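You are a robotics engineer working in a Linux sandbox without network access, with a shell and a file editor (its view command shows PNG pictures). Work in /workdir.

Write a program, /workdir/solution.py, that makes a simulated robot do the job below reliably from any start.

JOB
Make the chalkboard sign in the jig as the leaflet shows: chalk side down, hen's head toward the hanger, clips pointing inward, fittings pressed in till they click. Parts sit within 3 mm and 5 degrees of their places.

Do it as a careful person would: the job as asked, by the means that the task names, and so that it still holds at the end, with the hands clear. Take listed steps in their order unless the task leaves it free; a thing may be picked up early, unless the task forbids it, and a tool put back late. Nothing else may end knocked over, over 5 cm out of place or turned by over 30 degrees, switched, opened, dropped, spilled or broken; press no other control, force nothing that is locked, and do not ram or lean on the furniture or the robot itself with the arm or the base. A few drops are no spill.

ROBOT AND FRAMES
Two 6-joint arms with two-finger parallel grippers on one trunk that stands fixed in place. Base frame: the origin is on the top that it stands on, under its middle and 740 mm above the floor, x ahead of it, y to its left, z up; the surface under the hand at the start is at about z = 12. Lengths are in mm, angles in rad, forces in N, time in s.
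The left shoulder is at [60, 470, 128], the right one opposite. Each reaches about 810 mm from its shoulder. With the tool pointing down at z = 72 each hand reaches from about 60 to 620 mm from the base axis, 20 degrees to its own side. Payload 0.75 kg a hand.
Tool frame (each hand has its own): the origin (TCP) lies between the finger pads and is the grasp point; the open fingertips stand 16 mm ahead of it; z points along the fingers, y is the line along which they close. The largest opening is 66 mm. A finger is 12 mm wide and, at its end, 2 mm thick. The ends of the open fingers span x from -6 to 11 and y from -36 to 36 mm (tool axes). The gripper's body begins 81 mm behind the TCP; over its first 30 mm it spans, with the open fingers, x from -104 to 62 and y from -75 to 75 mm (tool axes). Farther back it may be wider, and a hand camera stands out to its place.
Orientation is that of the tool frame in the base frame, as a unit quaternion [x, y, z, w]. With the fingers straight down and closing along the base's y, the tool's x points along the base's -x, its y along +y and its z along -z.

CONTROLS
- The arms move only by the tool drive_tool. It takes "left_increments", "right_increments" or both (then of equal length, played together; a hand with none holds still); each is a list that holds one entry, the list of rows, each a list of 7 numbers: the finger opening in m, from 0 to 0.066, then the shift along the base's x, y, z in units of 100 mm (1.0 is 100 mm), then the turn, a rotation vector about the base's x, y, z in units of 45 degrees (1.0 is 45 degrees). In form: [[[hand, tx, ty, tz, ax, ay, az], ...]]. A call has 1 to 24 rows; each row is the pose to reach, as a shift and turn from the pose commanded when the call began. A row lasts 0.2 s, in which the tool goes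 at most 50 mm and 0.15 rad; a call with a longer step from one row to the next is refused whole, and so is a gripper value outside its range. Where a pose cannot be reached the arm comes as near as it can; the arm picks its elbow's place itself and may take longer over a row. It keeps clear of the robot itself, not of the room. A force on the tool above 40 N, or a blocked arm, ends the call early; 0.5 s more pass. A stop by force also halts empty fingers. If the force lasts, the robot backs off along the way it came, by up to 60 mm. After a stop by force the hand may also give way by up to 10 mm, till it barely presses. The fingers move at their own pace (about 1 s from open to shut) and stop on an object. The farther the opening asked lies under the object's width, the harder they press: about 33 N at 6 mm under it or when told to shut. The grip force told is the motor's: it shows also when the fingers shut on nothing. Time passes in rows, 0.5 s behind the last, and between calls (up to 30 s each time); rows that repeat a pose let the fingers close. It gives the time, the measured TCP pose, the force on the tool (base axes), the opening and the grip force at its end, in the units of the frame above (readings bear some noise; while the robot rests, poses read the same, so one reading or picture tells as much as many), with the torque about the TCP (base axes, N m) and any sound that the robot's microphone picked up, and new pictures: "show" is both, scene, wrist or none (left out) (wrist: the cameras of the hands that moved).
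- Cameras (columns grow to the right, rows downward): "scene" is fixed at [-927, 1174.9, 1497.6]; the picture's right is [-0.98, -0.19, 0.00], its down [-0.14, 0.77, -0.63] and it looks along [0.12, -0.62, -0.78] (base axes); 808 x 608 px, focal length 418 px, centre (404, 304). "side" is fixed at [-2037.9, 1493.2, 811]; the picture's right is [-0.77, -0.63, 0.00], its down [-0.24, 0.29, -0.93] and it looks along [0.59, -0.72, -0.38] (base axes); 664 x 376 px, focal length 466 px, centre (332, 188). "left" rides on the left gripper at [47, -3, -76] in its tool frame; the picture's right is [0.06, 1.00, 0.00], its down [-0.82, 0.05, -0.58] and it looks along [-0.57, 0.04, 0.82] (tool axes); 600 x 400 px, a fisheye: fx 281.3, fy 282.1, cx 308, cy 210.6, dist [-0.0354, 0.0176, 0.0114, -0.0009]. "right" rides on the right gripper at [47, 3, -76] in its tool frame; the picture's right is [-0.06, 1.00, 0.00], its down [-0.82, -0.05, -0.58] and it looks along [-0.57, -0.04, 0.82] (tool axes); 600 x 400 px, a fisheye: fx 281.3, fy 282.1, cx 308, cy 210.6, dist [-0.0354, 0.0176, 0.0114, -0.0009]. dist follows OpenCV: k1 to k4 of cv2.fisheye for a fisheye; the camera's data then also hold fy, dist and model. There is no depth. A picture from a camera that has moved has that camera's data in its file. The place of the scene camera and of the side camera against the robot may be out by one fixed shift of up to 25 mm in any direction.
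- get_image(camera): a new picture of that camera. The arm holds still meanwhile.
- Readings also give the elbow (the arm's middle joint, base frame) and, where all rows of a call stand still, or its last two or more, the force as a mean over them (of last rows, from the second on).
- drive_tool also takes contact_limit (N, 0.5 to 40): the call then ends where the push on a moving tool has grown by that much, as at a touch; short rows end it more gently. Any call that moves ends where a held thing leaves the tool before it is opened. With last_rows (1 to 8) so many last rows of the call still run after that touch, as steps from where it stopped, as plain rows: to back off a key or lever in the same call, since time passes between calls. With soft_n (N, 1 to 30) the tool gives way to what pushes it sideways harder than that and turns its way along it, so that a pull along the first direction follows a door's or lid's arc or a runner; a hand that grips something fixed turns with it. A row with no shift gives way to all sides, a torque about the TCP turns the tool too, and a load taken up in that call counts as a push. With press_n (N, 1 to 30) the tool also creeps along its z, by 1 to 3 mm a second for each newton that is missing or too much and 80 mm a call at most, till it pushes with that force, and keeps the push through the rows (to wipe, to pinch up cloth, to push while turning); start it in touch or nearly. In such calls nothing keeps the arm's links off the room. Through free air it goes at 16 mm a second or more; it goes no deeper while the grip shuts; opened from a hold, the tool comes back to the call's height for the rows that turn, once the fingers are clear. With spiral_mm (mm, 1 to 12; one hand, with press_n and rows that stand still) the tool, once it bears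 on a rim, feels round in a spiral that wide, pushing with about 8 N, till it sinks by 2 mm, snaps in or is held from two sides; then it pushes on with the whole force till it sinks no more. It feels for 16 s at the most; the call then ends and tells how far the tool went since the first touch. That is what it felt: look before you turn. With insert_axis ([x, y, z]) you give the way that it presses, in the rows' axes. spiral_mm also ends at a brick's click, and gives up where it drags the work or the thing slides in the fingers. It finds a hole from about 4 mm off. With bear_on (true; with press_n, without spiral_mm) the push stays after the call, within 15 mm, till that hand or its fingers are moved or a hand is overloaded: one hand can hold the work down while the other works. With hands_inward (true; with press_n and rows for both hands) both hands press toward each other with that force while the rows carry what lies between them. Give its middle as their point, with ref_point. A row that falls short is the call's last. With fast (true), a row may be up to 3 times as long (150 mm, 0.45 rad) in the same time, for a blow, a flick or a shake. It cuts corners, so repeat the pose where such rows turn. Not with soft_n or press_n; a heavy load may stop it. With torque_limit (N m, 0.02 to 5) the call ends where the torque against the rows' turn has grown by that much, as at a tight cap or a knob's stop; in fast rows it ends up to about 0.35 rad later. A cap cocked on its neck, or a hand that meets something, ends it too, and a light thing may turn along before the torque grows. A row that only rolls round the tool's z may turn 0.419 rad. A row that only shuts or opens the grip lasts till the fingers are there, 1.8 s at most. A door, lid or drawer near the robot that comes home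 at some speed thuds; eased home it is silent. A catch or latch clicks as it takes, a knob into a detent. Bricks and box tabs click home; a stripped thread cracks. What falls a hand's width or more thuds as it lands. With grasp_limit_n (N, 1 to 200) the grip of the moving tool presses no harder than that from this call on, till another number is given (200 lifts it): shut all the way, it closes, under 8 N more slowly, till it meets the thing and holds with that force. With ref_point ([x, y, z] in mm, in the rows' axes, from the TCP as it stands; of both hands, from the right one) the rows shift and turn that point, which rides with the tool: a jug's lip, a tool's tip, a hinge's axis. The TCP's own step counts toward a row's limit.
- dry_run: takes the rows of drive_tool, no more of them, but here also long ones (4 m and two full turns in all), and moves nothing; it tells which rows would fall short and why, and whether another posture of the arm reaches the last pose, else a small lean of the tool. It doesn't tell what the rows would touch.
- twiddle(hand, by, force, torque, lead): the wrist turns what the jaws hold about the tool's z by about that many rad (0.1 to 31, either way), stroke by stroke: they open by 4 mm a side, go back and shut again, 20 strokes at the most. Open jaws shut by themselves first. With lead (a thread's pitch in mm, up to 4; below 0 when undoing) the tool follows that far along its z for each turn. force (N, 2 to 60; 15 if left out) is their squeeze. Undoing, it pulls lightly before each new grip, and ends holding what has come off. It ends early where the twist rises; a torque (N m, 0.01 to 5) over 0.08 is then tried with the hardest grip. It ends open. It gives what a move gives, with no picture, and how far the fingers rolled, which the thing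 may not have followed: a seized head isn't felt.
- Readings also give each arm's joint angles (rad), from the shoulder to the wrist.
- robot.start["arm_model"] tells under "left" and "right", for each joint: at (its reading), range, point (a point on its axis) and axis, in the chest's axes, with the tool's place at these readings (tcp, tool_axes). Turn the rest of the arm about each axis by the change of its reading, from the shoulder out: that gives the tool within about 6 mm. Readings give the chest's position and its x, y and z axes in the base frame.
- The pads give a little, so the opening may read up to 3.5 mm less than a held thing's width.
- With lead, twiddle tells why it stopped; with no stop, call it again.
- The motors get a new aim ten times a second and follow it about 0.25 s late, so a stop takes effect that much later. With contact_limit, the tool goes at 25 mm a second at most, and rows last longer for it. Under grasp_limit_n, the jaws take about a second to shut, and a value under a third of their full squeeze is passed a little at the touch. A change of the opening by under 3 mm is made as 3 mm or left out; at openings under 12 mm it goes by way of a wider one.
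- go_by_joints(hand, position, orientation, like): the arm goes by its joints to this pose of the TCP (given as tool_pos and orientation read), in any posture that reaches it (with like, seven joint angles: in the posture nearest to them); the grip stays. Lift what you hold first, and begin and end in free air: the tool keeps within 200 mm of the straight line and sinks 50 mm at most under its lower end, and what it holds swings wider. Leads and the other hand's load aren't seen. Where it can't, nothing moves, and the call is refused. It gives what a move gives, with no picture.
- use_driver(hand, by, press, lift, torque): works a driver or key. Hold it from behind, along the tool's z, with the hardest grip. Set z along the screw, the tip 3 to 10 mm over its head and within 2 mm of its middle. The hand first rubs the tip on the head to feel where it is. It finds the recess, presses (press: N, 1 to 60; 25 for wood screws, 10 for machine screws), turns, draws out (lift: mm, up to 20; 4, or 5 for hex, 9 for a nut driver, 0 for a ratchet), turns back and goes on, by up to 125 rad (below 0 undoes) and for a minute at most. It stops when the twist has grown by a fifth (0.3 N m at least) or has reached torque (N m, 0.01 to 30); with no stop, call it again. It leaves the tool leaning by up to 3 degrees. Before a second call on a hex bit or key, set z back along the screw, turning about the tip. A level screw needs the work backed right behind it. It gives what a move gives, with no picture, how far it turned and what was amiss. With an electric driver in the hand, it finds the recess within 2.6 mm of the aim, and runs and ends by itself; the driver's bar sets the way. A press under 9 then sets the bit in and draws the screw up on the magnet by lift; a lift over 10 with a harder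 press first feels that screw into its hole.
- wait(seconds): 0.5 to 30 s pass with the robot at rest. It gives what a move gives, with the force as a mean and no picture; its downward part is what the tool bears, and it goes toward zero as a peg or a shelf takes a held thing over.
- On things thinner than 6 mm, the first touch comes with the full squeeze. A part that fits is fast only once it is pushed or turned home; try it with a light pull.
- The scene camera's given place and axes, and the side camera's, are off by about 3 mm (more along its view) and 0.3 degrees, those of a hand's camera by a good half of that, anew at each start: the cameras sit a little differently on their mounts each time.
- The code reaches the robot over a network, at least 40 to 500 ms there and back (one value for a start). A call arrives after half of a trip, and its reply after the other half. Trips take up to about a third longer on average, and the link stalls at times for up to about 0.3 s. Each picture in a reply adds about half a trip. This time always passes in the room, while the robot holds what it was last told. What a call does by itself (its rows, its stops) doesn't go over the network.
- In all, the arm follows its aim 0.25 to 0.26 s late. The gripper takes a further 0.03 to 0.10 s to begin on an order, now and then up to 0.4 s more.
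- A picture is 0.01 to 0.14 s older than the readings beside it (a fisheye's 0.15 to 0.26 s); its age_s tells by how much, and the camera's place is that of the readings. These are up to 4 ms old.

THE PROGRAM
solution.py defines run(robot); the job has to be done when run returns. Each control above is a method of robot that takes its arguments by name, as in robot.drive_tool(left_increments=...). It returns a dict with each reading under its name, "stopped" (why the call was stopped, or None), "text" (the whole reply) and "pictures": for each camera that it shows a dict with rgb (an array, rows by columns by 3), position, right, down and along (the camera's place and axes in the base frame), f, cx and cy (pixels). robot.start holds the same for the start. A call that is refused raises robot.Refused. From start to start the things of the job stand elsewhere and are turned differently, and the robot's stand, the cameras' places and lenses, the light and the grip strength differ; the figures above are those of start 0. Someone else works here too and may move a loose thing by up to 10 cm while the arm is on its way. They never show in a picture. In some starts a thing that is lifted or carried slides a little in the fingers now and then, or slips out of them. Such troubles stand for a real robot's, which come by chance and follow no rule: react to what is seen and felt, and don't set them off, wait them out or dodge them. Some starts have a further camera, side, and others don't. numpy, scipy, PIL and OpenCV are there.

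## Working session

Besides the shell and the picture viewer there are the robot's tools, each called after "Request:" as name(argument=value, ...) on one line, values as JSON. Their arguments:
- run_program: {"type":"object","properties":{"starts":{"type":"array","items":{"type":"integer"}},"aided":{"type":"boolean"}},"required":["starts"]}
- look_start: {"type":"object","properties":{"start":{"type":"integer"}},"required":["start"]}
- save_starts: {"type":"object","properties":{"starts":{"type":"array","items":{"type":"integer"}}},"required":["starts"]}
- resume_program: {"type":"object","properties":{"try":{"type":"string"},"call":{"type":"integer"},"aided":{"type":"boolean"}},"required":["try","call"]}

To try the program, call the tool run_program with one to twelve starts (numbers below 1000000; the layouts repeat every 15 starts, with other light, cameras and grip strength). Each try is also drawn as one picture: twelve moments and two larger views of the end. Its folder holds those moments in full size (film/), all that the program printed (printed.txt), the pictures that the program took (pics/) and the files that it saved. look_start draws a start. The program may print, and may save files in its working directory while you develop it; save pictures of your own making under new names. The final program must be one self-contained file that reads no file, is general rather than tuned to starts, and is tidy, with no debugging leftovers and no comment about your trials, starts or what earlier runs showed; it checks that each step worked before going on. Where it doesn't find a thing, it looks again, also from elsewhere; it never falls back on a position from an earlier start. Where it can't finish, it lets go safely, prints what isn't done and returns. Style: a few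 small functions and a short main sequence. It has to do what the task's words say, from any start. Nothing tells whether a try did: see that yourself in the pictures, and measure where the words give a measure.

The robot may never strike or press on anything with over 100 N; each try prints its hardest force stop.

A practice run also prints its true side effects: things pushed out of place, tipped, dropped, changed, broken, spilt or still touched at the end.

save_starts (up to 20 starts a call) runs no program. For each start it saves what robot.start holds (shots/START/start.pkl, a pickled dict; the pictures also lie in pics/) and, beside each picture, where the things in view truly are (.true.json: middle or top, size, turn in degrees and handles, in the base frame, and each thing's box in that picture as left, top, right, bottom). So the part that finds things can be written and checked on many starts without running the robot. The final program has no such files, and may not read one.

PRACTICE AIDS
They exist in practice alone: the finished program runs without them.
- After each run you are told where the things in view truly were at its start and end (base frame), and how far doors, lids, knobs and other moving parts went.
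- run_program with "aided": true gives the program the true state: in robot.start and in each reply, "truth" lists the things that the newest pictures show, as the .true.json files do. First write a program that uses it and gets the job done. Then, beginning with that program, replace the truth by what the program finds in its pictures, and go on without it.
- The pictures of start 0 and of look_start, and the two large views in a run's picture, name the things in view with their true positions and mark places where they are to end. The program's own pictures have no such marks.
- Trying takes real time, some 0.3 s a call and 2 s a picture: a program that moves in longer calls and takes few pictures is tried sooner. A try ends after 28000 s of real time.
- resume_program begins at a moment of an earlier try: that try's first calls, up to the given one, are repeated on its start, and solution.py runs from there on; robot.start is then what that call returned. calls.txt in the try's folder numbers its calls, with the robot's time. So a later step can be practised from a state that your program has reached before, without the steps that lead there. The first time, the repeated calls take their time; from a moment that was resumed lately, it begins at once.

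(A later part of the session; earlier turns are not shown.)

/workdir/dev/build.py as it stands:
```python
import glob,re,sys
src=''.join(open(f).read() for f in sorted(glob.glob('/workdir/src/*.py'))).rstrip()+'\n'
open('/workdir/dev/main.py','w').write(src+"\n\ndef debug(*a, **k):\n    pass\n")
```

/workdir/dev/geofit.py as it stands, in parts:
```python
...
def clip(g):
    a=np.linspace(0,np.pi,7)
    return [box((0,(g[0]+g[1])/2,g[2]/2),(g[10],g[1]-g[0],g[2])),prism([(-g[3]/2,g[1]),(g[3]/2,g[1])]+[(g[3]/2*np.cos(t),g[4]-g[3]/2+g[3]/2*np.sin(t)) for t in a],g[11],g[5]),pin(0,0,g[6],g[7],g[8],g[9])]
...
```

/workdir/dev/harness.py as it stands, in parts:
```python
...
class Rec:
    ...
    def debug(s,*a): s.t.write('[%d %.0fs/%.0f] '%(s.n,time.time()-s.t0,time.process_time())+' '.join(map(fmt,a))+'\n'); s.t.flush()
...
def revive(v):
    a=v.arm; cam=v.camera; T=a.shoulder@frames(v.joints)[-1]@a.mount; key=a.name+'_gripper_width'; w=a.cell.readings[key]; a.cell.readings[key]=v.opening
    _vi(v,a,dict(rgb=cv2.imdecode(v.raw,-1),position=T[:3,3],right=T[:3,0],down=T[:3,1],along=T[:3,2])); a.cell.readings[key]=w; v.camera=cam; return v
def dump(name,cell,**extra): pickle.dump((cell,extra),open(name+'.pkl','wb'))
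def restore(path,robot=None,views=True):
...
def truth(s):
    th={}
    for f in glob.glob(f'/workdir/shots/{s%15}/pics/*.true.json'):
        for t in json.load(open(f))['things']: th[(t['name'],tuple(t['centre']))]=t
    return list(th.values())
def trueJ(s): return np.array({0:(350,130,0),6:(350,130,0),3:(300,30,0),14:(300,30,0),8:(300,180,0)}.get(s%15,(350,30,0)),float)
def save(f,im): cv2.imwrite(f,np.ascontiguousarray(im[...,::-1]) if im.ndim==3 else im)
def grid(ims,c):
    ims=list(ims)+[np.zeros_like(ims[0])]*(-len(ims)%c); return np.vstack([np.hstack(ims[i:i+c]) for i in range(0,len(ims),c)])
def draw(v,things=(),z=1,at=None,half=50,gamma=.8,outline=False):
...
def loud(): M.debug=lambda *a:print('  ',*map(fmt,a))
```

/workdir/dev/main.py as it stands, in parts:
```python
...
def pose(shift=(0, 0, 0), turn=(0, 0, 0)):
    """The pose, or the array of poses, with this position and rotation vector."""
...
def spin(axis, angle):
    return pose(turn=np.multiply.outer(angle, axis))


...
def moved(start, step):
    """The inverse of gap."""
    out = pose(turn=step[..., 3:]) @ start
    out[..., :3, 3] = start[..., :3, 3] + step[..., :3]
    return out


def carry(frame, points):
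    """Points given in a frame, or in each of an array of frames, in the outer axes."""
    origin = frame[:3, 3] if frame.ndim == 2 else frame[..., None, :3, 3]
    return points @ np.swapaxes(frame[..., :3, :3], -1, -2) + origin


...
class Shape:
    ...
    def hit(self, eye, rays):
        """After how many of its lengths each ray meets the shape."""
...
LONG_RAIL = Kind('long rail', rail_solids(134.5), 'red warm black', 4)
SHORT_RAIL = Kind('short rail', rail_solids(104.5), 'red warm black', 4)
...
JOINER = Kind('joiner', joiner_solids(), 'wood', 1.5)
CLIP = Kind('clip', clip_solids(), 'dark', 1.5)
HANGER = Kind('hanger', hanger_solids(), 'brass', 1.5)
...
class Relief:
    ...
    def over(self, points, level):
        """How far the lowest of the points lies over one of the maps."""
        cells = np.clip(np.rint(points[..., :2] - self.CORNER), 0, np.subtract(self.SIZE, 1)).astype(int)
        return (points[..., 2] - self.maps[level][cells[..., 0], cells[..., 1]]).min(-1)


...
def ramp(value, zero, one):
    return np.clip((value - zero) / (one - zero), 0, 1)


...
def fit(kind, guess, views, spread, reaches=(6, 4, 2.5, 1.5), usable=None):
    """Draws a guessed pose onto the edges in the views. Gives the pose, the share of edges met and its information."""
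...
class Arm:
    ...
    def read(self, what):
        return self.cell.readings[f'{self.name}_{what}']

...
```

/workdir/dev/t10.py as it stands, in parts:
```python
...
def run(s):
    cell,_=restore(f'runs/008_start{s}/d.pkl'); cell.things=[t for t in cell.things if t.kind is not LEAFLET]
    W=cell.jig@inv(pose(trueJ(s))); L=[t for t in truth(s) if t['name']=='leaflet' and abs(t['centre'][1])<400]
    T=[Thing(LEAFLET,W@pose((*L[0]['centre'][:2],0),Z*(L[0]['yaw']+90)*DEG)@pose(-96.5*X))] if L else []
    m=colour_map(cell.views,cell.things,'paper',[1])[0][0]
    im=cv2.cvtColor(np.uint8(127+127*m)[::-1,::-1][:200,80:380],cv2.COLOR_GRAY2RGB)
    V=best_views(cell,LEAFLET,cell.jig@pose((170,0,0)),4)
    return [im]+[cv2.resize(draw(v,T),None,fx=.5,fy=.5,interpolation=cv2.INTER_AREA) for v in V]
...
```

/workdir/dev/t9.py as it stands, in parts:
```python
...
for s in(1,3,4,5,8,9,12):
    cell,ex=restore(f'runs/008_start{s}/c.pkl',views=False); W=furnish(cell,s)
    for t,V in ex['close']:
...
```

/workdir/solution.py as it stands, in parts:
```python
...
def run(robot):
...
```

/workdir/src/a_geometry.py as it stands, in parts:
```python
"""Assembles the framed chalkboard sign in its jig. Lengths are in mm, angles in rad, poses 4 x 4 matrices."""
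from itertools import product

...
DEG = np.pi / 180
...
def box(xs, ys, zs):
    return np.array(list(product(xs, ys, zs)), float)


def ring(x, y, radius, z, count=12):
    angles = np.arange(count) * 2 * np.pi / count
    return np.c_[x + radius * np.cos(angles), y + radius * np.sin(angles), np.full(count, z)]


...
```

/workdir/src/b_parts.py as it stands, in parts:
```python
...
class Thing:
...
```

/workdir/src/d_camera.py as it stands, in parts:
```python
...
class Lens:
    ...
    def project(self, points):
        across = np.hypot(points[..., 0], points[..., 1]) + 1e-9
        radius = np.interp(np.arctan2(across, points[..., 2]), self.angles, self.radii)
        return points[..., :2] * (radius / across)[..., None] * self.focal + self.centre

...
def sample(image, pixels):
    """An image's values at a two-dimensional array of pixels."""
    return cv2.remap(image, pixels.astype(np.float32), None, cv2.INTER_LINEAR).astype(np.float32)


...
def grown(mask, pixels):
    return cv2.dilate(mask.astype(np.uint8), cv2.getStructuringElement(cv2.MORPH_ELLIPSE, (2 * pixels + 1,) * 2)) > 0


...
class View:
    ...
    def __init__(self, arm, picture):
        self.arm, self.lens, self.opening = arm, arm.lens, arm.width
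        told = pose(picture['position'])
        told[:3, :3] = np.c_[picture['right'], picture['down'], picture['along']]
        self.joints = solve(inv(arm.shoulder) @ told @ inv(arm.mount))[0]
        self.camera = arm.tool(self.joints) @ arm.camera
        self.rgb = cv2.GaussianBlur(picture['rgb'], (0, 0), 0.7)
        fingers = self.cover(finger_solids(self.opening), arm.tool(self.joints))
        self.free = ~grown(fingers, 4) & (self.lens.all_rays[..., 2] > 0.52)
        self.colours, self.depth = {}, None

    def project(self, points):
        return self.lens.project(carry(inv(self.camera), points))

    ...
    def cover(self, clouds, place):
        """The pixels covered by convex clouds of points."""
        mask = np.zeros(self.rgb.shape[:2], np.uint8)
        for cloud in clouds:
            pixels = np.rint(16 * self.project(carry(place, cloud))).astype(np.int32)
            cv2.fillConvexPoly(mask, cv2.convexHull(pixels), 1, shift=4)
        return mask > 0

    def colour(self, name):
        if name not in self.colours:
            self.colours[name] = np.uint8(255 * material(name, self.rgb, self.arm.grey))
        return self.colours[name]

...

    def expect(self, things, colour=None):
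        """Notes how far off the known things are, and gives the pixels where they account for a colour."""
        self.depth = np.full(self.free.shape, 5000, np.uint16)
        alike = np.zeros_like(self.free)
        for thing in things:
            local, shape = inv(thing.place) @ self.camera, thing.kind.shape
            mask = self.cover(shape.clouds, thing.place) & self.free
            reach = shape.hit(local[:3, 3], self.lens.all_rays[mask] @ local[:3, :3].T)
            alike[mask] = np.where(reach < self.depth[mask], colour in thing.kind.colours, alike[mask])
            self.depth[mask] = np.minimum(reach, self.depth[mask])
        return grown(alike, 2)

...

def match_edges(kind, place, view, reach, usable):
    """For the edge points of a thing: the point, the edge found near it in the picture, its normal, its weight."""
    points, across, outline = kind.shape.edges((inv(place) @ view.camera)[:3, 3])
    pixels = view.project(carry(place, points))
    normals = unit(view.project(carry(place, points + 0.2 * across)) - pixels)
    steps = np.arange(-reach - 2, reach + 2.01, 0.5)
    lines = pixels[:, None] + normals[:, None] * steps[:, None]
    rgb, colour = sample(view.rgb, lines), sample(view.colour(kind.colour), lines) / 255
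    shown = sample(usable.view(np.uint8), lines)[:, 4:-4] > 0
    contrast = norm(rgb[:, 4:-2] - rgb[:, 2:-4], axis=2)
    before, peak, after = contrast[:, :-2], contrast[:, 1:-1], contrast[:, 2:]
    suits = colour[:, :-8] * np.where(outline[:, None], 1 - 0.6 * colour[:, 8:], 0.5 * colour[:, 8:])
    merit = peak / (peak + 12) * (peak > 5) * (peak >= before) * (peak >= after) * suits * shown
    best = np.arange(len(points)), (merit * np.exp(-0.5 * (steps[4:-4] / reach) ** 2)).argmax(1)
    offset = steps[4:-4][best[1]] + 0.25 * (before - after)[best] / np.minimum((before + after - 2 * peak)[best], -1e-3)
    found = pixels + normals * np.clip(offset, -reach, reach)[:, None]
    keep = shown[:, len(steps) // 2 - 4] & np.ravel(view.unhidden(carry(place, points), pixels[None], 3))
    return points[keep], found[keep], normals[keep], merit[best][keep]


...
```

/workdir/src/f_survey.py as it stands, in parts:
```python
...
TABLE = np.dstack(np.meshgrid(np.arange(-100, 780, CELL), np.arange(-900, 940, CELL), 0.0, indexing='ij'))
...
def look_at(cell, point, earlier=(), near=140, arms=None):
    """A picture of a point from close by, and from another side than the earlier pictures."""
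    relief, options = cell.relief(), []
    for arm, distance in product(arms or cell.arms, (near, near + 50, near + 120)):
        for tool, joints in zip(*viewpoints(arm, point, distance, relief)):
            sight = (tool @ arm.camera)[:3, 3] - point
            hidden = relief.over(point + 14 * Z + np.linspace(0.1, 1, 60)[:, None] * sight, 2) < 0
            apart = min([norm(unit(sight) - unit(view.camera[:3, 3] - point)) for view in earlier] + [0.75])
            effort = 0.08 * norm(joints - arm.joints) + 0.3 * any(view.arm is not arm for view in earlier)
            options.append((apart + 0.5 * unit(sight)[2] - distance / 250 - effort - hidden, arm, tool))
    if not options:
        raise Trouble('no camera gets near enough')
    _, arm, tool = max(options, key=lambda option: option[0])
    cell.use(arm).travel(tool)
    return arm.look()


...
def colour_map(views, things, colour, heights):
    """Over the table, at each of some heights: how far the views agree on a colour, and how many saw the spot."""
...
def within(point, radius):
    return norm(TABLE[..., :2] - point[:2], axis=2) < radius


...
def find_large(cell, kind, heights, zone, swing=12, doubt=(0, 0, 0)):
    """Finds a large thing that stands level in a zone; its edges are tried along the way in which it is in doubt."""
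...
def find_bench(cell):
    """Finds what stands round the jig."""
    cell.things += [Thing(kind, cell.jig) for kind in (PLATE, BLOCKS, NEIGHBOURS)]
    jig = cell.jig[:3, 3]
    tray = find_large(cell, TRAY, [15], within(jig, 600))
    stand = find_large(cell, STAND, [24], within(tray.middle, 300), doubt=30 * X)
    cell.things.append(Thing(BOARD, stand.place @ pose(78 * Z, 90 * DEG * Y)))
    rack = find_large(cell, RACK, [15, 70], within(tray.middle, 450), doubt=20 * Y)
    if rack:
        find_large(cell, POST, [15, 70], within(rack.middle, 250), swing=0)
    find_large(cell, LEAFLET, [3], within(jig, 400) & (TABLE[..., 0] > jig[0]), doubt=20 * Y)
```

```bash
cd /workdir && python3 - <<'E'
p='src/d_camera.py'; s=open(p).read()
a=s.index("    def expect(self"); b=s.index("def match_edges")
s=s[:a]+'''    def trace(self, thing):
        """The numbers of the pixels that a thing covers, and how far off it is at each."""
        key = thing.kind, thing.place.tobytes()
        if key not in self.traces:
            local, shape = inv(thing.place) @ self.camera, thing.kind.shape
            spots = np.flatnonzero(self.cover(shape.clouds, thing.place) & self.free)
            reach = shape.hit(local[:3, 3], self.lens.all_rays.reshape(-1, 3)[spots] @ local[:3, :3].T)
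            self.traces[key] = np.int32(spots), np.uint16(np.minimum(reach, FAR))
        return self.traces[key]

    def expect(self, things, colour=None):
        """Notes how far off the known things are, and gives the pixels where they account for a colour."""
        self.depth[:] = FAR
        alike = np.zeros_like(self.free)
        for thing in things:
            spots, reach = self.trace(thing)
            nearer = reach < self.depth.ravel()[spots]
            alike.put(spots[nearer], colour in thing.kind.colours)
            self.depth.put(spots[nearer], reach[nearer])
        return grown(alike, 2)

    def unhidden(self, points, pixels, slack):
        return sample(self.depth, pixels) + slack > norm(points - self.camera[:3, 3], axis=-1)

    def signs(self, colour, things):
        """For each pixel: 1 where it shows a colour that no known thing accounts for, -1 where not, 0 if in doubt."""
        signs = (self.colour(colour) / np.float32(127.5) - 1) * self.free
        signs[self.expect(things, colour) & (signs > -0.8)] = 0
        return signs

    def votes(self, points, colour, things):
        pixels = self.project(points)
        return sample(self.signs(colour, things), pixels) * self.unhidden(points, pixels, 6)


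'''+s[b:]
s=s.replace("self.colours, self.depth = {}, None","self.colours, self.traces, self.depth = {}, {}, np.full(self.free.shape, FAR, np.uint16)")
s=s.replace('''pictures

class Lens''','''pictures

FAR = 5000


class Lens''')
open(p,'w').write(s)
p='src/f_survey.py'; s=open(p).read()
s=s.replace("jig[0]), doubt=20 * Y)","jig[0]), doubt=100 * Y)")
open(p,'w').write(s)
E
python3 dev/build.py; cat > /tmp/p.py <<'E'
import sys; sys.path.insert(0,'/workdir/dev')
from harness import *
import cProfile,pstats
loud(); cell,_=restore(f'runs/008_start11/b.pkl'); cell.things=cell.things[:3]
cProfile.run('find_bench(cell)','/tmp/prof'); pstats.Stats('/tmp/prof').sort_stats('tottime').print_stats(8)
for k in(LONG_RAIL,LONG_RAIL,SHORT_RAIL,SHORT_RAIL): find_large(cell,k,[17],TABLE[...,0]>-50,180)
dump(f'runs/008_start11/d',cell)
E
python3 /tmp/p.py | cut -c1-170; env | grep -i -E "thread|omp"
```

```text
   large tray 1.36 0.80 [ 0.95 -2.6   0.  ] <[ -39.8 -314.4   -0. ] [ 0.  0. -0.]>
   large stand 0.98 0.47 [17.7  -2.01 -0.  ] <[ 125.  -314.2   -0. ] [-0. -0. -0.]>
   large rack 0.77 0.36 [ -2.07 -28.97   0.  ] <[ -59.6 -624.7   -0. ] [0. 0. 0.]>
   large post 0.97 0.30 [ 2.35 -3.33 -0.02] <[  76.7 -675.4    0. ] [-1.3  0.  -0. ]>
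   large leaflet 0.59 0.53 [  1.93 -94.31   0.02] <[165.7 -98.6   0. ] [1. 0. 0.]>
Thu Dec 24 02:30:28 2026    /tmp/prof

         647961 function calls (647873 primitive calls) in 7.988 seconds

   Ordered by: internal time
   List reduced from 280 to 8 due to restriction <8>

   ncalls  tottime  percall  cumtime  percall filename:lineno(function)
    23963    1.413    0.000    1.413    0.000 {method 'reduce' of 'numpy.ufunc' objects}
     6320    1.309    0.000    1.719    0.000 /workdir/dev/main.py:236(project)
    13205    0.763    0.000    0.793    0.000 /workdir/dev/main.py:48(carry)
     4000    0.537    0.000    0.537    0.000 {remap}
     2032    0.419    0.000    1.117    0.001 /workdir/dev/main.py:88(hit)
       96    0.397    0.004    0.628    0.007 /workdir/dev/main.py:260(material)
     6320    0.385    0.000    0.385    0.000 {built-in method numpy._core._multiarray_umath.interp}
      840    0.280    0.000    1.500    0.002 /workdir/dev/main.py:351(match_edges)


   large long rail 1.35 0.77 [ 1.54 -3.97 -0.01] <[ 42.4 308.    0. ] [-88.8  -0.    0. ]>
   large long rail 1.26 0.82 [-3.16 -4.49 -0.03] <[-70.2 367.8  -0. ] [-110.   -0.    0.]>
   large short rail 1.30 0.66 [ 0.08 -1.02 -0.  ] <[208.9 286.6  -0. ] [-128.    0.    0.]>
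   large short rail 1.06 0.68 [-5.76  6.3  -0.02] <[-241.2  211.    -0. ] [94.7 -0.  -0. ]>
```

```bash
cd /workdir && cat > /tmp/p.py <<'E'
import sys; sys.path.insert(0,'/workdir/dev')
from harness import *
for s in range(15):
    J=trueJ(s); print(s,J[:2].astype(int),' '.join('%s(%d,%d,%d|%d)'%(t['name'].split()[-1][0].upper(),*t['centre'],t.get('tilt',0)) for t in sorted(truth(s),key=lambda t:t['name']) if t['name'].split()[-1] in('joiner','clip','hanger')))
E
python3 /tmp/p.py
```

```text
0 [350 130] J(168,118,11|0) J(201,-307,11|0) J(102,-245,11|0) J(393,-370,11|0) H(491,-48,11|0) C(170,-176,7|90) C(427,-246,7|90) C(425,-169,7|90) C(600,-115,7|90)
1 [350  30] J(429,-226,11|0) J(433,-449,11|0) J(184,-20,11|0) J(599,-338,11|0) H(420,-304,13|7) C(276,-463,7|90) C(108,-235,7|90) C(631,-239,7|90) C(109,-174,7|90)
2 [350  30] J(409,-146,9|90) J(322,-424,11|0) J(122,-9,11|0) J(195,-282,11|0) H(484,-150,11|180) C(598,-183,7|90) C(282,-136,7|90) C(184,-44,7|90) C(241,-449,16|90)
3 [300  30] J(340,-142,15|6) J(90,-300,11|0) J(472,-324,11|0) J(132,-20,11|0) H(64,-208,11|0) C(562,-263,7|90) C(366,-365,7|90) C(490,-202,7|90) C(155,-350,7|90)
4 [350  30] J(183,-161,11|180) J(92,-86,11|0) J(407,-135,11|0) J(81,-209,11|0) H(111,-11,11|0) C(345,-132,7|90) C(542,-338,7|90) C(665,-217,7|90) C(100,-271,7|90)
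5 [350  30] J(502,7,9|90) J(205,62,11|0) J(551,-240,11|0) J(116,10,11|0) H(209,-425,11|0) C(179,-106,7|90) C(409,-461,7|90) C(444,-221,8|31)
6 [350 130] J(119,22,11|0) J(418,-223,11|0) J(424,-135,11|0) J(346,-330,7|56) H(608,-189,11|0) C(64,-183,7|90) C(544,-100,7|90) C(112,-221,7|90) C(136,-324,7|90)
7 [350  30] J(200,-165,9|90) J(59,-231,11|0) J(564,-221,11|0) J(201,-422,11|180) H(424,-202,11|0) C(189,-38,7|90) C(216,-453,7|90) C(526,-109,7|90)
8 [300 180] J(51,-115,11|0) J(154,18,11|0) J(386,-25,11|0) J(64,-331,11|0) H(503,-247,11|0) C(122,175,7|90) C(87,124,7|90) C(420,-296,7|90) C(380,-169,7|90)
9 [350  30] J(212,-141,11|0) J(118,-280,11|0) J(392,-427,13|12) J(191,-402,11|0) H(270,-463,11|0) C(276,-141,7|90) C(455,-157,12|180) C(413,-275,7|90)
10 [350  30] J(422,-175,11|0) J(87,-187,11|0) J(363,-435,11|0) J(432,-377,11|0) H(210,-473,11|0) C(107,-331,7|90) C(499,-25,7|90) C(138,-132,7|90)
11 [350  30] J(165,-276,11|0) J(304,-445,11|180) J(205,-27,11|0) J(479,-462,11|0) H(376,-285,17|0) C(445,-160,7|90) C(439,-201,7|90) C(446,-404,7|90) C(133,-337,7|90)
12 [350  30] J(270,-444,11|0) J(424,-344,11|0) J(393,-503,11|0) J(342,-142,15|16) H(72,-225,11|0) C(140,46,7|90) C(523,-11,7|90) C(422,-267,7|90) C(560,-252,7|90)
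13 [350  30] J(203,-184,9|90) J(408,-481,11|0) J(171,-35,11|0) J(434,-228,11|0) H(520,-253,11|0) C(456,-140,7|90) C(86,-147,7|90) C(212,-143,7|90)
14 [300  30] J(601,-255,11|0) J(156,61,11|0) J(373,-382,9|90) J(50,-231,11|0) H(9,-99,11|0) C(482,-233,7|90) C(431,-159,7|90) C(73,-300,7|90) C(457,-74,7|90)
```

```bash
cd /workdir && cat > src/g_fittings.py <<'E'
# ---------------------------------------------------------------- finding the small parts

def all_turns():
    heights = np.linspace(1, -1, 70)
    ups = spin(Y, np.arccos(heights)) @ spin(Z, 2.4 * np.arange(len(heights)))
    return (spin(Z, np.arange(16) * np.pi / 8)[:, None] @ ups).reshape(-1, 4, 4)


def spots(cell, kind, views, zone):
    """Where in a zone the views show something of a fitting's colour that isn't known yet, likeliest first."""
    heights = 6, 13, 20, 28, 42
    maps = np.array([cv2.blur(m, (3, 3)) * zone for m in colour_map(views, cell.things, kind.colour, heights)[0]])
    relief, found = cell.relief(), []
    for colours, height in zip(maps, heights):
        clear = relief.over(TABLE[:, :, None] + height * Z, 0)
        colours *= (clear > 0) & (clear < 22)
    while maps.max() > 0.2 and len(found) < 8:
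        level, row, column = np.unravel_index(maps.argmax(), maps.shape)
        found.append(TABLE[row, column] + heights[level] * Z)
        debug('spot', kind.name, found[-1], maps.max())
        maps *= ~within(found[-1], norm(kind.shape.points, axis=1).max() * 1.2)
    return found


def overlap(kind, places, views, signs):
    """For each pose, the sum of the pictures' signs over the thing's silhouettes."""
    ends = np.cumsum([0] + [len(solid) for solid in kind.shape.solids])
    corners, total = carry(places, np.vstack(kind.shape.solids)), np.zeros(len(places))
    for view, picture in zip(views, signs):
        pixels = np.clip(view.project(corners), 0, np.subtract(picture.shape[::-1], 2))
        lows, highs = pixels.min(1).astype(int), pixels.max(1).astype(int) + 2
        for number, outline in enumerate(np.int32(16 * (pixels - lows[:, None]))):
            patch = picture[lows[number, 1]:highs[number, 1], lows[number, 0]:highs[number, 0]]
            mask = np.zeros(patch.shape, np.float32)
            for a, b in zip(ends, ends[1:]):
                cv2.fillConvexPoly(mask, cv2.convexHull(outline[a:b]), 1, shift=4)
            total[number] += np.vdot(mask, patch)
    return total


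def recognise(kind, point, views, things):
    """The pose of a fitting near a point, in whatever way it lies, and the share of its edges that the views bear out."""
    signs, random = [view.signs(kind.colour, things) for view in views], np.random.default_rng(0)
    centring = pose(-np.median(kind.shape.points, 0))

    def improved(places, count, step):
        steps = random.normal(size=(len(places), count, 6)) * step
        steps[:, 0] = 0
        tries = moved(places[:, None], steps)
        scores = overlap(kind, tries.reshape(-1, 4, 4) @ centring, views, signs).reshape(-1, count)
        return tries[np.arange(len(places)), scores.argmax(1)][np.argsort(-scores.max(1))]

    point = np.median(improved(pose(point) @ all_turns()[::23], 20, np.repeat([5, 0], 3))[:8, :3, 3], 0)
    places = improved(pose(point) @ all_turns(), 1, 0)
    for keep, count, size in (120, 8, 2), (80, 10, 1.5), (50, 12, 1), (30, 16, 0.7), (16, 20, 0.5):
        places = improved(places[:keep], count, size * np.repeat([1, 0.08], 3))
    fits = [fit(kind, place @ centring, views, np.repeat([3, 0.2], 3), (4, 2.5, 2)) for place in places[:8]]
    scores = overlap(kind, np.array([place for place, _, _ in fits]), views, signs)
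    best = np.argmax([share + 3 * score / (abs(scores).max() + 1) for (_, share, _), score in zip(fits, scores)])
    return fits[best][:2]


E
python3 dev/build.py; cat > dev/t11.py <<'E'
from harness import *
K=dict(joiner=JOINER,clip=CLIP,hanger=HANGER)
def run(s):
    cell,_=restore(f'runs/008_start{s}/d.pkl'); c2,ex=restore(f'runs/008_start{s}/c.pkl',views=False)
    for a,b in zip(cell.arms,c2.arms): b.grey=a.grey
    W=cell.jig@inv(pose(trueJ(s))); ims=[]; out=[]
    for t,V in ex['close']:
        k=t['name'].split()[-1]
        if k=='rail' or not V: continue
        V=[revive(v) for v in V][:int(sys.argv[1])]; c=carry(W,np.array(t['centre'])); t0=time.time()
        P,sh=recognise(K[k],c+np.random.randn(3)*2,V,cell.things); T=Thing(K[k],P)
        pts=carry(P,K[k].shape.points)
        out.append('%s %.2f d%s z%.1f t%d/%d'%(k[0],sh,(T.middle-c)[:2].round().astype(int).tolist(),pts[:,2].min(),np.degrees(np.arccos(P[2,2])),t.get('tilt',0)))
        ims.append(draw(V[1],[T],at=c,z=1.25,half=60,gamma=.9))
    print(s,'%.1fs'%(time.time()-t0),' | '.join(out).replace(', ',','),flush=True); return ims
from multiprocessing import Pool
save('v/a.png',grid(sum(Pool(2).map(run,(1,3,4,5,8,9,12),1),[]),10))
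E
rm -f v/a.png; time python3 dev/t11.py 2
```

```text
1 0.5s j 0.79 d[0,-1] z-1.5 t0/0 | c 0.29 d[-1,0] z-8.7 t141/90 | j 0.67 d[0,0] z-0.5 t0/0 | c 0.32 d[1,2] z-12.0 t3/90 | h 0.57 d[0,1] z0.9 t6/7 | j 0.68 d[1,0] z-0.5 t1/0 | j 0.74 d[0,0] z-0.3 t0/0 | c 0.33 d[-2,4] z-18.5 t130/90
3 0.5s j 0.76 d[0,-1] z-2.1 t2/0 | j 0.47 d[0,2] z11.5 t174/6 | c 0.00 d[1,-1] z-23.6 t103/90 | h 0.57 d[0,0] z-0.6 t1/0 | c 0.48 d[1,0] z-3.9 t71/90 | j 0.63 d[0,1] z-1.1 t1/0 | j 0.64 d[0,0] z-0.9 t3/0 | c 0.33 d[-2,4] z-10.5 t138/90 | c 0.36 d[0,1] z-9.8 t167/90
5 0.5s j 0.70 d[0,0] z-0.9 t0/0 | j 0.68 d[0,0] z-1.1 t1/0 | j 0.72 d[1,1] z-1.6 t88/90 | c 0.60 d[1,0] z-2.2 t92/90 | c 0.19 d[7,-5] z-19.7 t85/31 | j 0.64 d[1,0] z-0.4 t0/0 | h 0.54 d[0,0] z0.5 t1/0 | c 0.22 d[2,-2] z-13.3 t152/90
4 0.4s h 0.53 d[0,1] z0.2 t3/0 | j 0.66 d[0,1] z0.3 t1/0 | c 0.24 d[6,3] z-10.0 t163/90 | j 0.77 d[0,1] z-0.6 t0/0 | j 0.66 d[0,1] z-0.9 t177/180 | j 0.75 d[0,2] z-0.3 t3/0 | c 0.36 d[0,0] z-4.3 t118/90 | c 0.00 d[5,2] z-20.8 t90/90 | c 0.36 d[2,2] z-8.6 t10/90
8 0.6s c 0.42 d[4,-2] z-9.8 t33/90 | c 0.25 d[1,0] z-7.6 t135/90 | j 0.72 d[1,-1] z-0.6 t3/0 | j 0.81 d[1,0] z-0.3 t0/0 | j 0.60 d[0,1] z-0.9 t1/0 | c 0.21 d[12,-6] z-7.9 t14/90 | h 0.54 d[1,0] z-0.0 t1/0 | c 0.29 d[-2,-2] z-3.6 t168/90 | j 0.80 d[-1,0] z-1.3 t4/0
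9 0.8s j 0.80 d[0,1] z-0.3 t1/0 | c 0.17 d[3,-1] z-8.9 t11/90 | c 0.35 d[1,0] z-5.5 t156/180 | c 0.59 d[0,0] z-0.6 t91/90 | j 0.71 d[0,0] z-0.1 t1/0 | j 0.73 d[0,0] z0.2 t2/0 | j 0.68 d[1,1] z1.0 t11/12 | h 0.57 d[1,1] z1.2 t1/0
12 0.5s c 0.38 d[0,0] z-9.1 t120/90 | c 0.58 d[-1,-1] z-0.8 t88/90 | j 0.73 d[0,0] z1.4 t15/16 | h 0.56 d[-1,2] z-0.6 t4/0 | c 0.48 d[2,-1] z1.1 t87/90 | c 0.38 d[3,0] z-2.1 t89/90 | j 0.71 d[0,0] z0.7 t2/0 | j 0.75 d[0,0] z0.5 t0/0 | j 0.83 d[0,0] z0.9 t1/0
real	0m23.150s
user	0m40.774s
sys	0m1.184s
```

View /workdir/v/a.png

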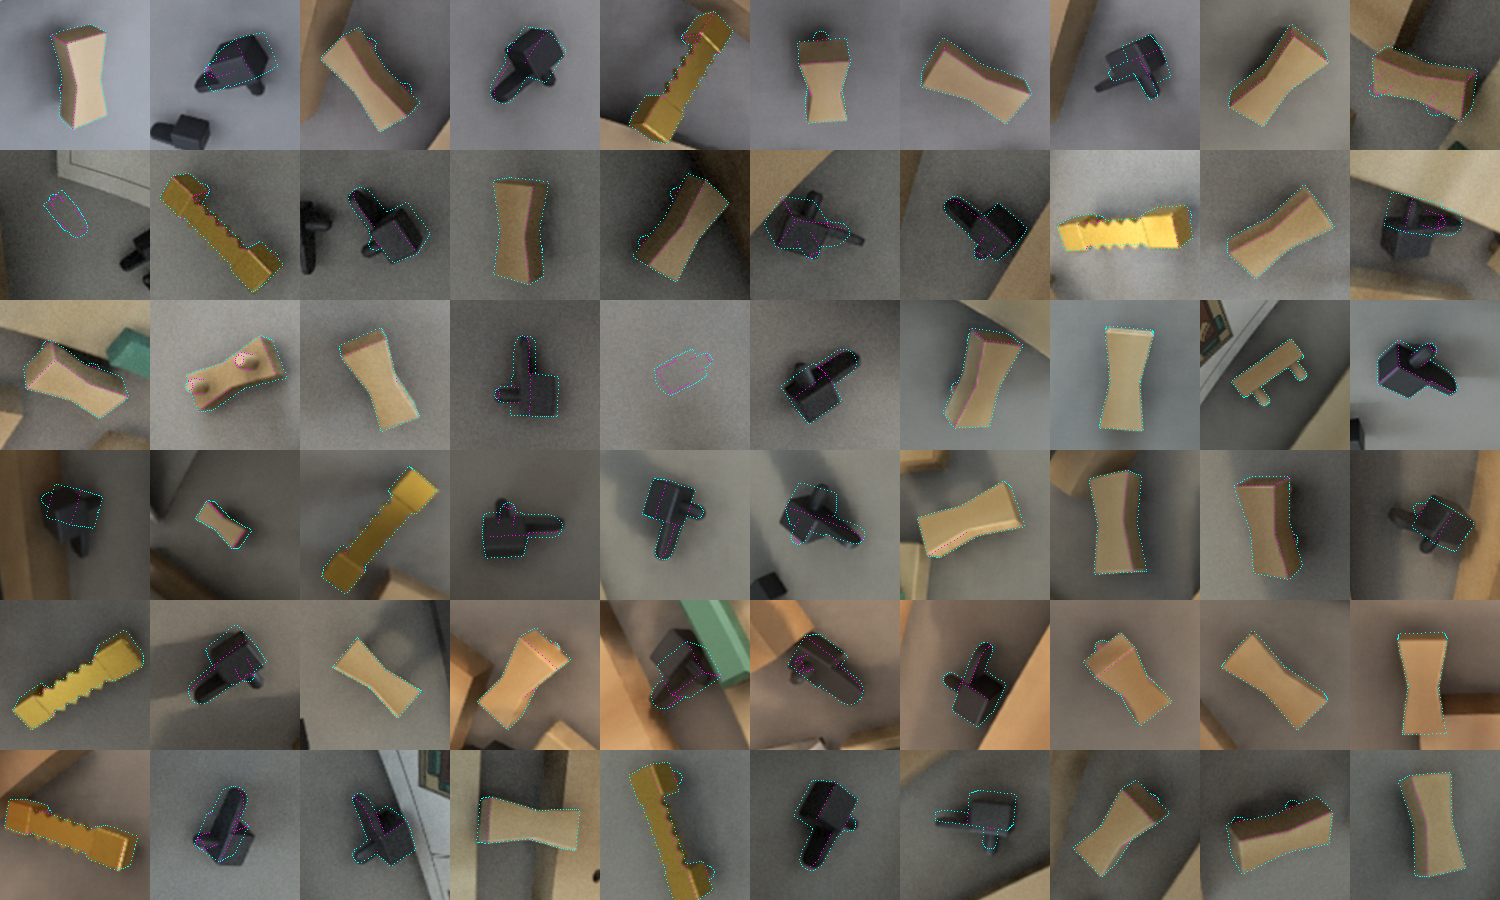

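```bash
cd /workdir && cat > dev/t12.py <<'E'
from harness import *
def run(s):
    cell,_=restore(f'runs/008_start{s}/d.pkl',views=False); c2,ex=restore(f'runs/008_start{s}/c.pkl',views=False)
    for a,b in zip(cell.arms,c2.arms): b.grey=a.grey
    W=cell.jig@inv(pose(trueJ(s))); ims=[]; out=[]
    for t,V in ex['close']:
        k=t['name'].split()[-1]
        if k!='clip' or not V: continue
        c=carry(W,np.array(t['centre'])); v=revive(V[1]); u=v.project(c)
        g=np.uint8(127+127*v.signs('dark',cell.things)); g=cv2.cvtColor(cv2.getRectSubPix(g,(100,100),tuple(u)),cv2.COLOR_GRAY2RGB)
        ims+=[draw(v,at=c,z=1,half=50,gamma=.7),g]
    return ims
from multiprocessing import Pool
save('v/a.png',grid(sum(Pool(2).map(run,(1,3,4,5,8,9,12),1),[]),12))
E
rm -f v/a.png; time python3 dev/t12.py 2
```

```text
real	0m2.051s
user	0m3.366s
sys	0m0.291s
```

View /workdir/v/a.png

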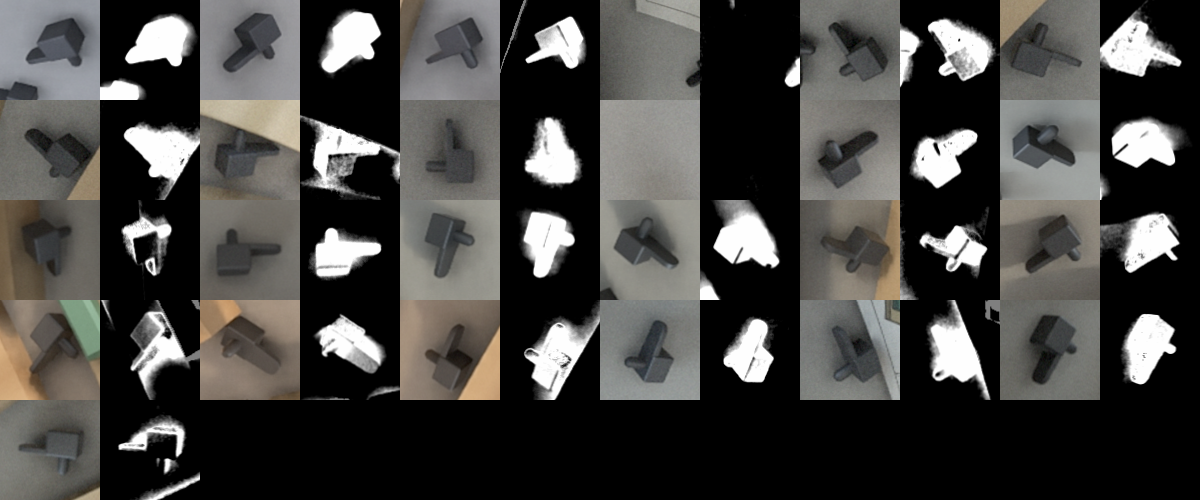

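```bash
cd /workdir && python3 - <<'E'
p='src/g_fittings.py'; s=open(p).read()
a=s.index("def all_turns"); b=s.index("def spots"); c=s.index("def overlap")
s=s[:a]+'''UPS = spin(Y, np.arccos(np.linspace(1, -1, 130))) @ spin(Z, 2.4 * np.arange(130))
ALL_TURNS = (spin(Z, np.arange(20) * 18 * DEG)[:, None] @ UPS).reshape(-1, 4, 4)
SIGHTS = (spin(Y, np.arccos(np.linspace(1, -1, 400))) @ spin(Z, 2.4 * np.arange(400)))[:, 2, :3]
SLOPES = 12


'''+s[b:c]+'''@cache
def aspects(kind):
    """For each direction of sight: points on the edges that show, the way across each, and its weight."""
    out = []
    for sight in SIGHTS:
        points, across, outline = kind.shape.edges(kind.shape.middle + 140 * sight)
        along = kind.shape.tangents[norm(kind.shape.points - points[:, None], axis=2).argmin(1)]
        lengths = (norm(np.cross(along, sight), axis=1) * np.where(outline, 1, 0.5)).cumsum()
        chosen = np.searchsorted(lengths, (np.arange(64) + 0.5) / 64 * lengths[-1])
        out.append((points[chosen], across[chosen], lengths[-1]))
    return [np.array(column) for column in zip(*out)]


def sharp_edges(view, colour):
    """For each slope, a picture of where sharp edges with that slope border on a colour. Soft shadows drop out."""
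    rgb = np.sqrt(view.rgb + np.float32(5))
    fine, coarse = ([cv2.Sobel(cv2.GaussianBlur(rgb, (0, 0), blur), -1, *order) for order in ((1, 0), (0, 1))]
                    for blur in (0.8, 3))
    grain = np.median(norm(fine[0], axis=2)[view.free]) + 0.3
    weight = view.free * (0.5 + cv2.dilate(view.colour(colour), np.ones((5, 5))) / 510)
    out = []
    for c, s in ring(0, 0, 1, 0, 2 * SLOPES)[:SLOPES, :2]:
        across, along, soft = (norm(a * x + b * y, axis=2) for (x, y), a, b in ((fine, c, s), (fine, -s, c), (coarse, c, s)))
        out.append(ramp(across - along - soft, 0.5 * grain, 3 * grain) * weight)
    return np.float32(out)


def spread(edges, pixels):
    """Lets each edge count, less and less, up to some pixels away."""
    return np.array([cv2.GaussianBlur(cv2.dilate(layer, np.ones((2 * pixels + 1,) * 2)), (0, 0), 0.5 + pixels / 2)
                     for layer in edges])


def best_shifts(kind, places, shifts, views, edges):
    """Each pose moved by that shift which lays its edges best on those in the views; best poses first."""
    points, across, lengths = aspects(kind)
    scores, middle = np.zeros((len(places), len(shifts))), places[:, :3, 3].mean(0)
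    for view, layers in zip(views, edges):
        aspect = (((inv(places) @ view.camera)[:, :3, 3] - kind.shape.middle) @ SIGHTS.T).argmax(1)
        pixels = view.project(carry(places, points[aspect]))
        normals = view.project(carry(places, points[aspect] + across[aspect])) - pixels
        slopes = np.rint(np.arctan2(normals[..., 1], normals[..., 0]) * SLOPES / np.pi) % SLOPES
        strides = np.array([1, layers.shape[2]])
        cells = np.int32(slopes * layers[0].size + np.rint(pixels) @ strides)
        for number, offset in enumerate(np.int32(np.rint(view.project(middle + shifts) - view.project(middle)) @ strides)):
            scores[:, number] += (layers.take(cells + offset, mode='clip').mean(1) - 0.3) * lengths[aspect]
    order = np.argsort(-scores.max(1))
    return (pose(shifts[scores.argmax(1)]) @ places)[order], scores.max(1)[order]


def recognise(kind, point, views):
    """The pose of a fitting near a point, in whatever way it lies, and the share of its edges that the views bear out."""
    random, centring = np.random.default_rng(0), pose(-np.median(kind.shape.points, 0))
    edges = [sharp_edges(view, kind.colour) for view in views]
    steps = np.linspace(-7.5, 7.5, 6)
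    places, scores = best_shifts(kind, pose(point) @ ALL_TURNS @ centring, box(steps, steps, steps[1:-1]),
                                 views, [spread(layers, 2) for layers in edges])
    for keep, turn, pixels in (200, 0.12, 2), (120, 0.1, 1), (60, 0.06, 1), (30, 0.04, 0):
        tries = places[:keep, None] @ inv(centring) @ pose(turn=turn * random.normal(size=(keep, 24, 3))) @ centring
        steps = np.array([-1, 0, 1]) * (0.5 + 0.4 * pixels)
        places, scores = best_shifts(kind, np.vstack([places[:keep], *tries]), box(steps, steps, steps),
                                     views, [spread(layers, pixels) for layers in edges])
        distinct = np.sort(np.unique(np.rint(places[:, :2, :3] / (3 * turn)), axis=0, return_index=True)[1])
        places = places[distinct][carry(places[distinct], kind.shape.points[::9])[..., 2].min(1) > -5]
    fits = [fit(kind, place, views, np.repeat([3, 0.2], 3), (3, 2, 2)) for place in places[:8]]
    return max(fits, key=lambda result: result[1])[:2]


'''
open(p,'w').write(s)
p='src/a_geometry.py'; s=open(p).read()
s=s.replace("from itertools","from functools import cache\nfrom itertools"); open(p,'w').write(s)
E
sed -i 's/,V,cell.things); T/,V); T/' dev/t11.py; python3 dev/build.py; rm -f v/a.png; time python3 dev/t11.py 2
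```

```text
1 1.9s j 0.79 d[0,-1] z-1.5 t1/0 | c 0.54 d[1,-1] z-1.2 t89/90 | j 0.66 d[0,0] z-0.5 t0/0 | c 0.66 d[0,0] z-1.2 t91/90 | h 0.56 d[0,0] z0.8 t6/7 | j 0.68 d[1,0] z-0.5 t1/0 | j 0.74 d[0,0] z-0.3 t0/0 | c 0.66 d[0,1] z-0.2 t91/90
3 1.8s j 0.73 d[0,-1] z-2.1 t1/0 | j 0.70 d[0,1] z2.2 t5/6 | c 0.08 d[5,13] z-4.4 t53/90 | h 0.57 d[0,1] z-0.5 t1/0 | c 0.62 d[0,0] z-0.1 t88/90 | j 0.64 d[0,1] z-0.9 t1/0 | j 0.65 d[0,0] z-0.8 t1/0 | c 0.73 d[-1,1] z-1.7 t88/90 | c 0.59 d[0,0] z-1.0 t90/90
5 1.7s j 0.71 d[0,0] z-0.9 t0/0 | j 0.71 d[0,0] z-1.0 t0/0 | j 0.72 d[1,1] z-1.4 t87/90 | c 0.68 d[1,0] z-2.1 t90/90 | c 0.40 d[0,0] z-0.8 t32/31 | j 0.64 d[3,0] z-0.0 t11/0 | h 0.53 d[0,0] z0.2 t2/0 | c 0.58 d[0,0] z-0.2 t89/90
4 1.9s h 0.53 d[0,1] z0.2 t3/0 | j 0.65 d[0,1] z0.3 t1/0 | c 0.40 d[1,1] z-0.9 t91/90 | j 0.77 d[0,0] z-0.6 t0/0 | j 0.65 d[0,1] z-0.8 t177/180 | j 0.75 d[0,2] z-0.3 t3/0 | c 0.69 d[0,1] z-2.1 t88/90 | c 0.00 d[8,4] z-3.0 t55/90 | c 0.61 d[0,0] z-1.1 t89/90
8 1.7s c 0.62 d[1,-1] z-2.0 t92/90 | c 0.58 d[0,-2] z-1.4 t90/90 | j 0.73 d[1,-1] z-0.6 t3/0 | j 0.80 d[1,0] z-0.4 t0/0 | j 0.63 d[0,1] z-0.9 t0/0 | c 0.46 d[-1,1] z-0.7 t93/90 | h 0.54 d[1,0] z0.1 t0/0 | c 0.57 d[0,1] z-0.8 t90/90 | j 0.84 d[-1,0] z-1.4 t3/0
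9 1.8s j 0.80 d[0,1] z-0.3 t1/0 | c 0.45 d[0,0] z-1.1 t92/90 | c 0.50 d[0,1] z-0.1 t177/180 | c 0.61 d[0,0] z-0.7 t92/90 | j 0.70 d[0,0] z-0.1 t2/0 | j 0.74 d[0,0] z0.3 t1/0 | j 0.68 d[1,1] z1.0 t11/12 | h 0.57 d[1,1] z1.3 t0/0
12 1.5s c 0.63 d[0,-1] z-2.1 t88/90 | c 0.59 d[-1,0] z-0.6 t88/90 | j 0.74 d[0,0] z1.5 t15/16 | h 0.58 d[0,2] z-1.1 t2/0 | c 0.48 d[1,-1] z1.1 t88/90 | c 0.42 d[1,0] z0.1 t93/90 | j 0.71 d[0,0] z0.7 t2/0 | j 0.74 d[0,0] z0.5 t0/0 | j 0.83 d[0,0] z0.9 t1/0
real	1m5.936s
user	2m1.930s
sys	0m2.565s
```

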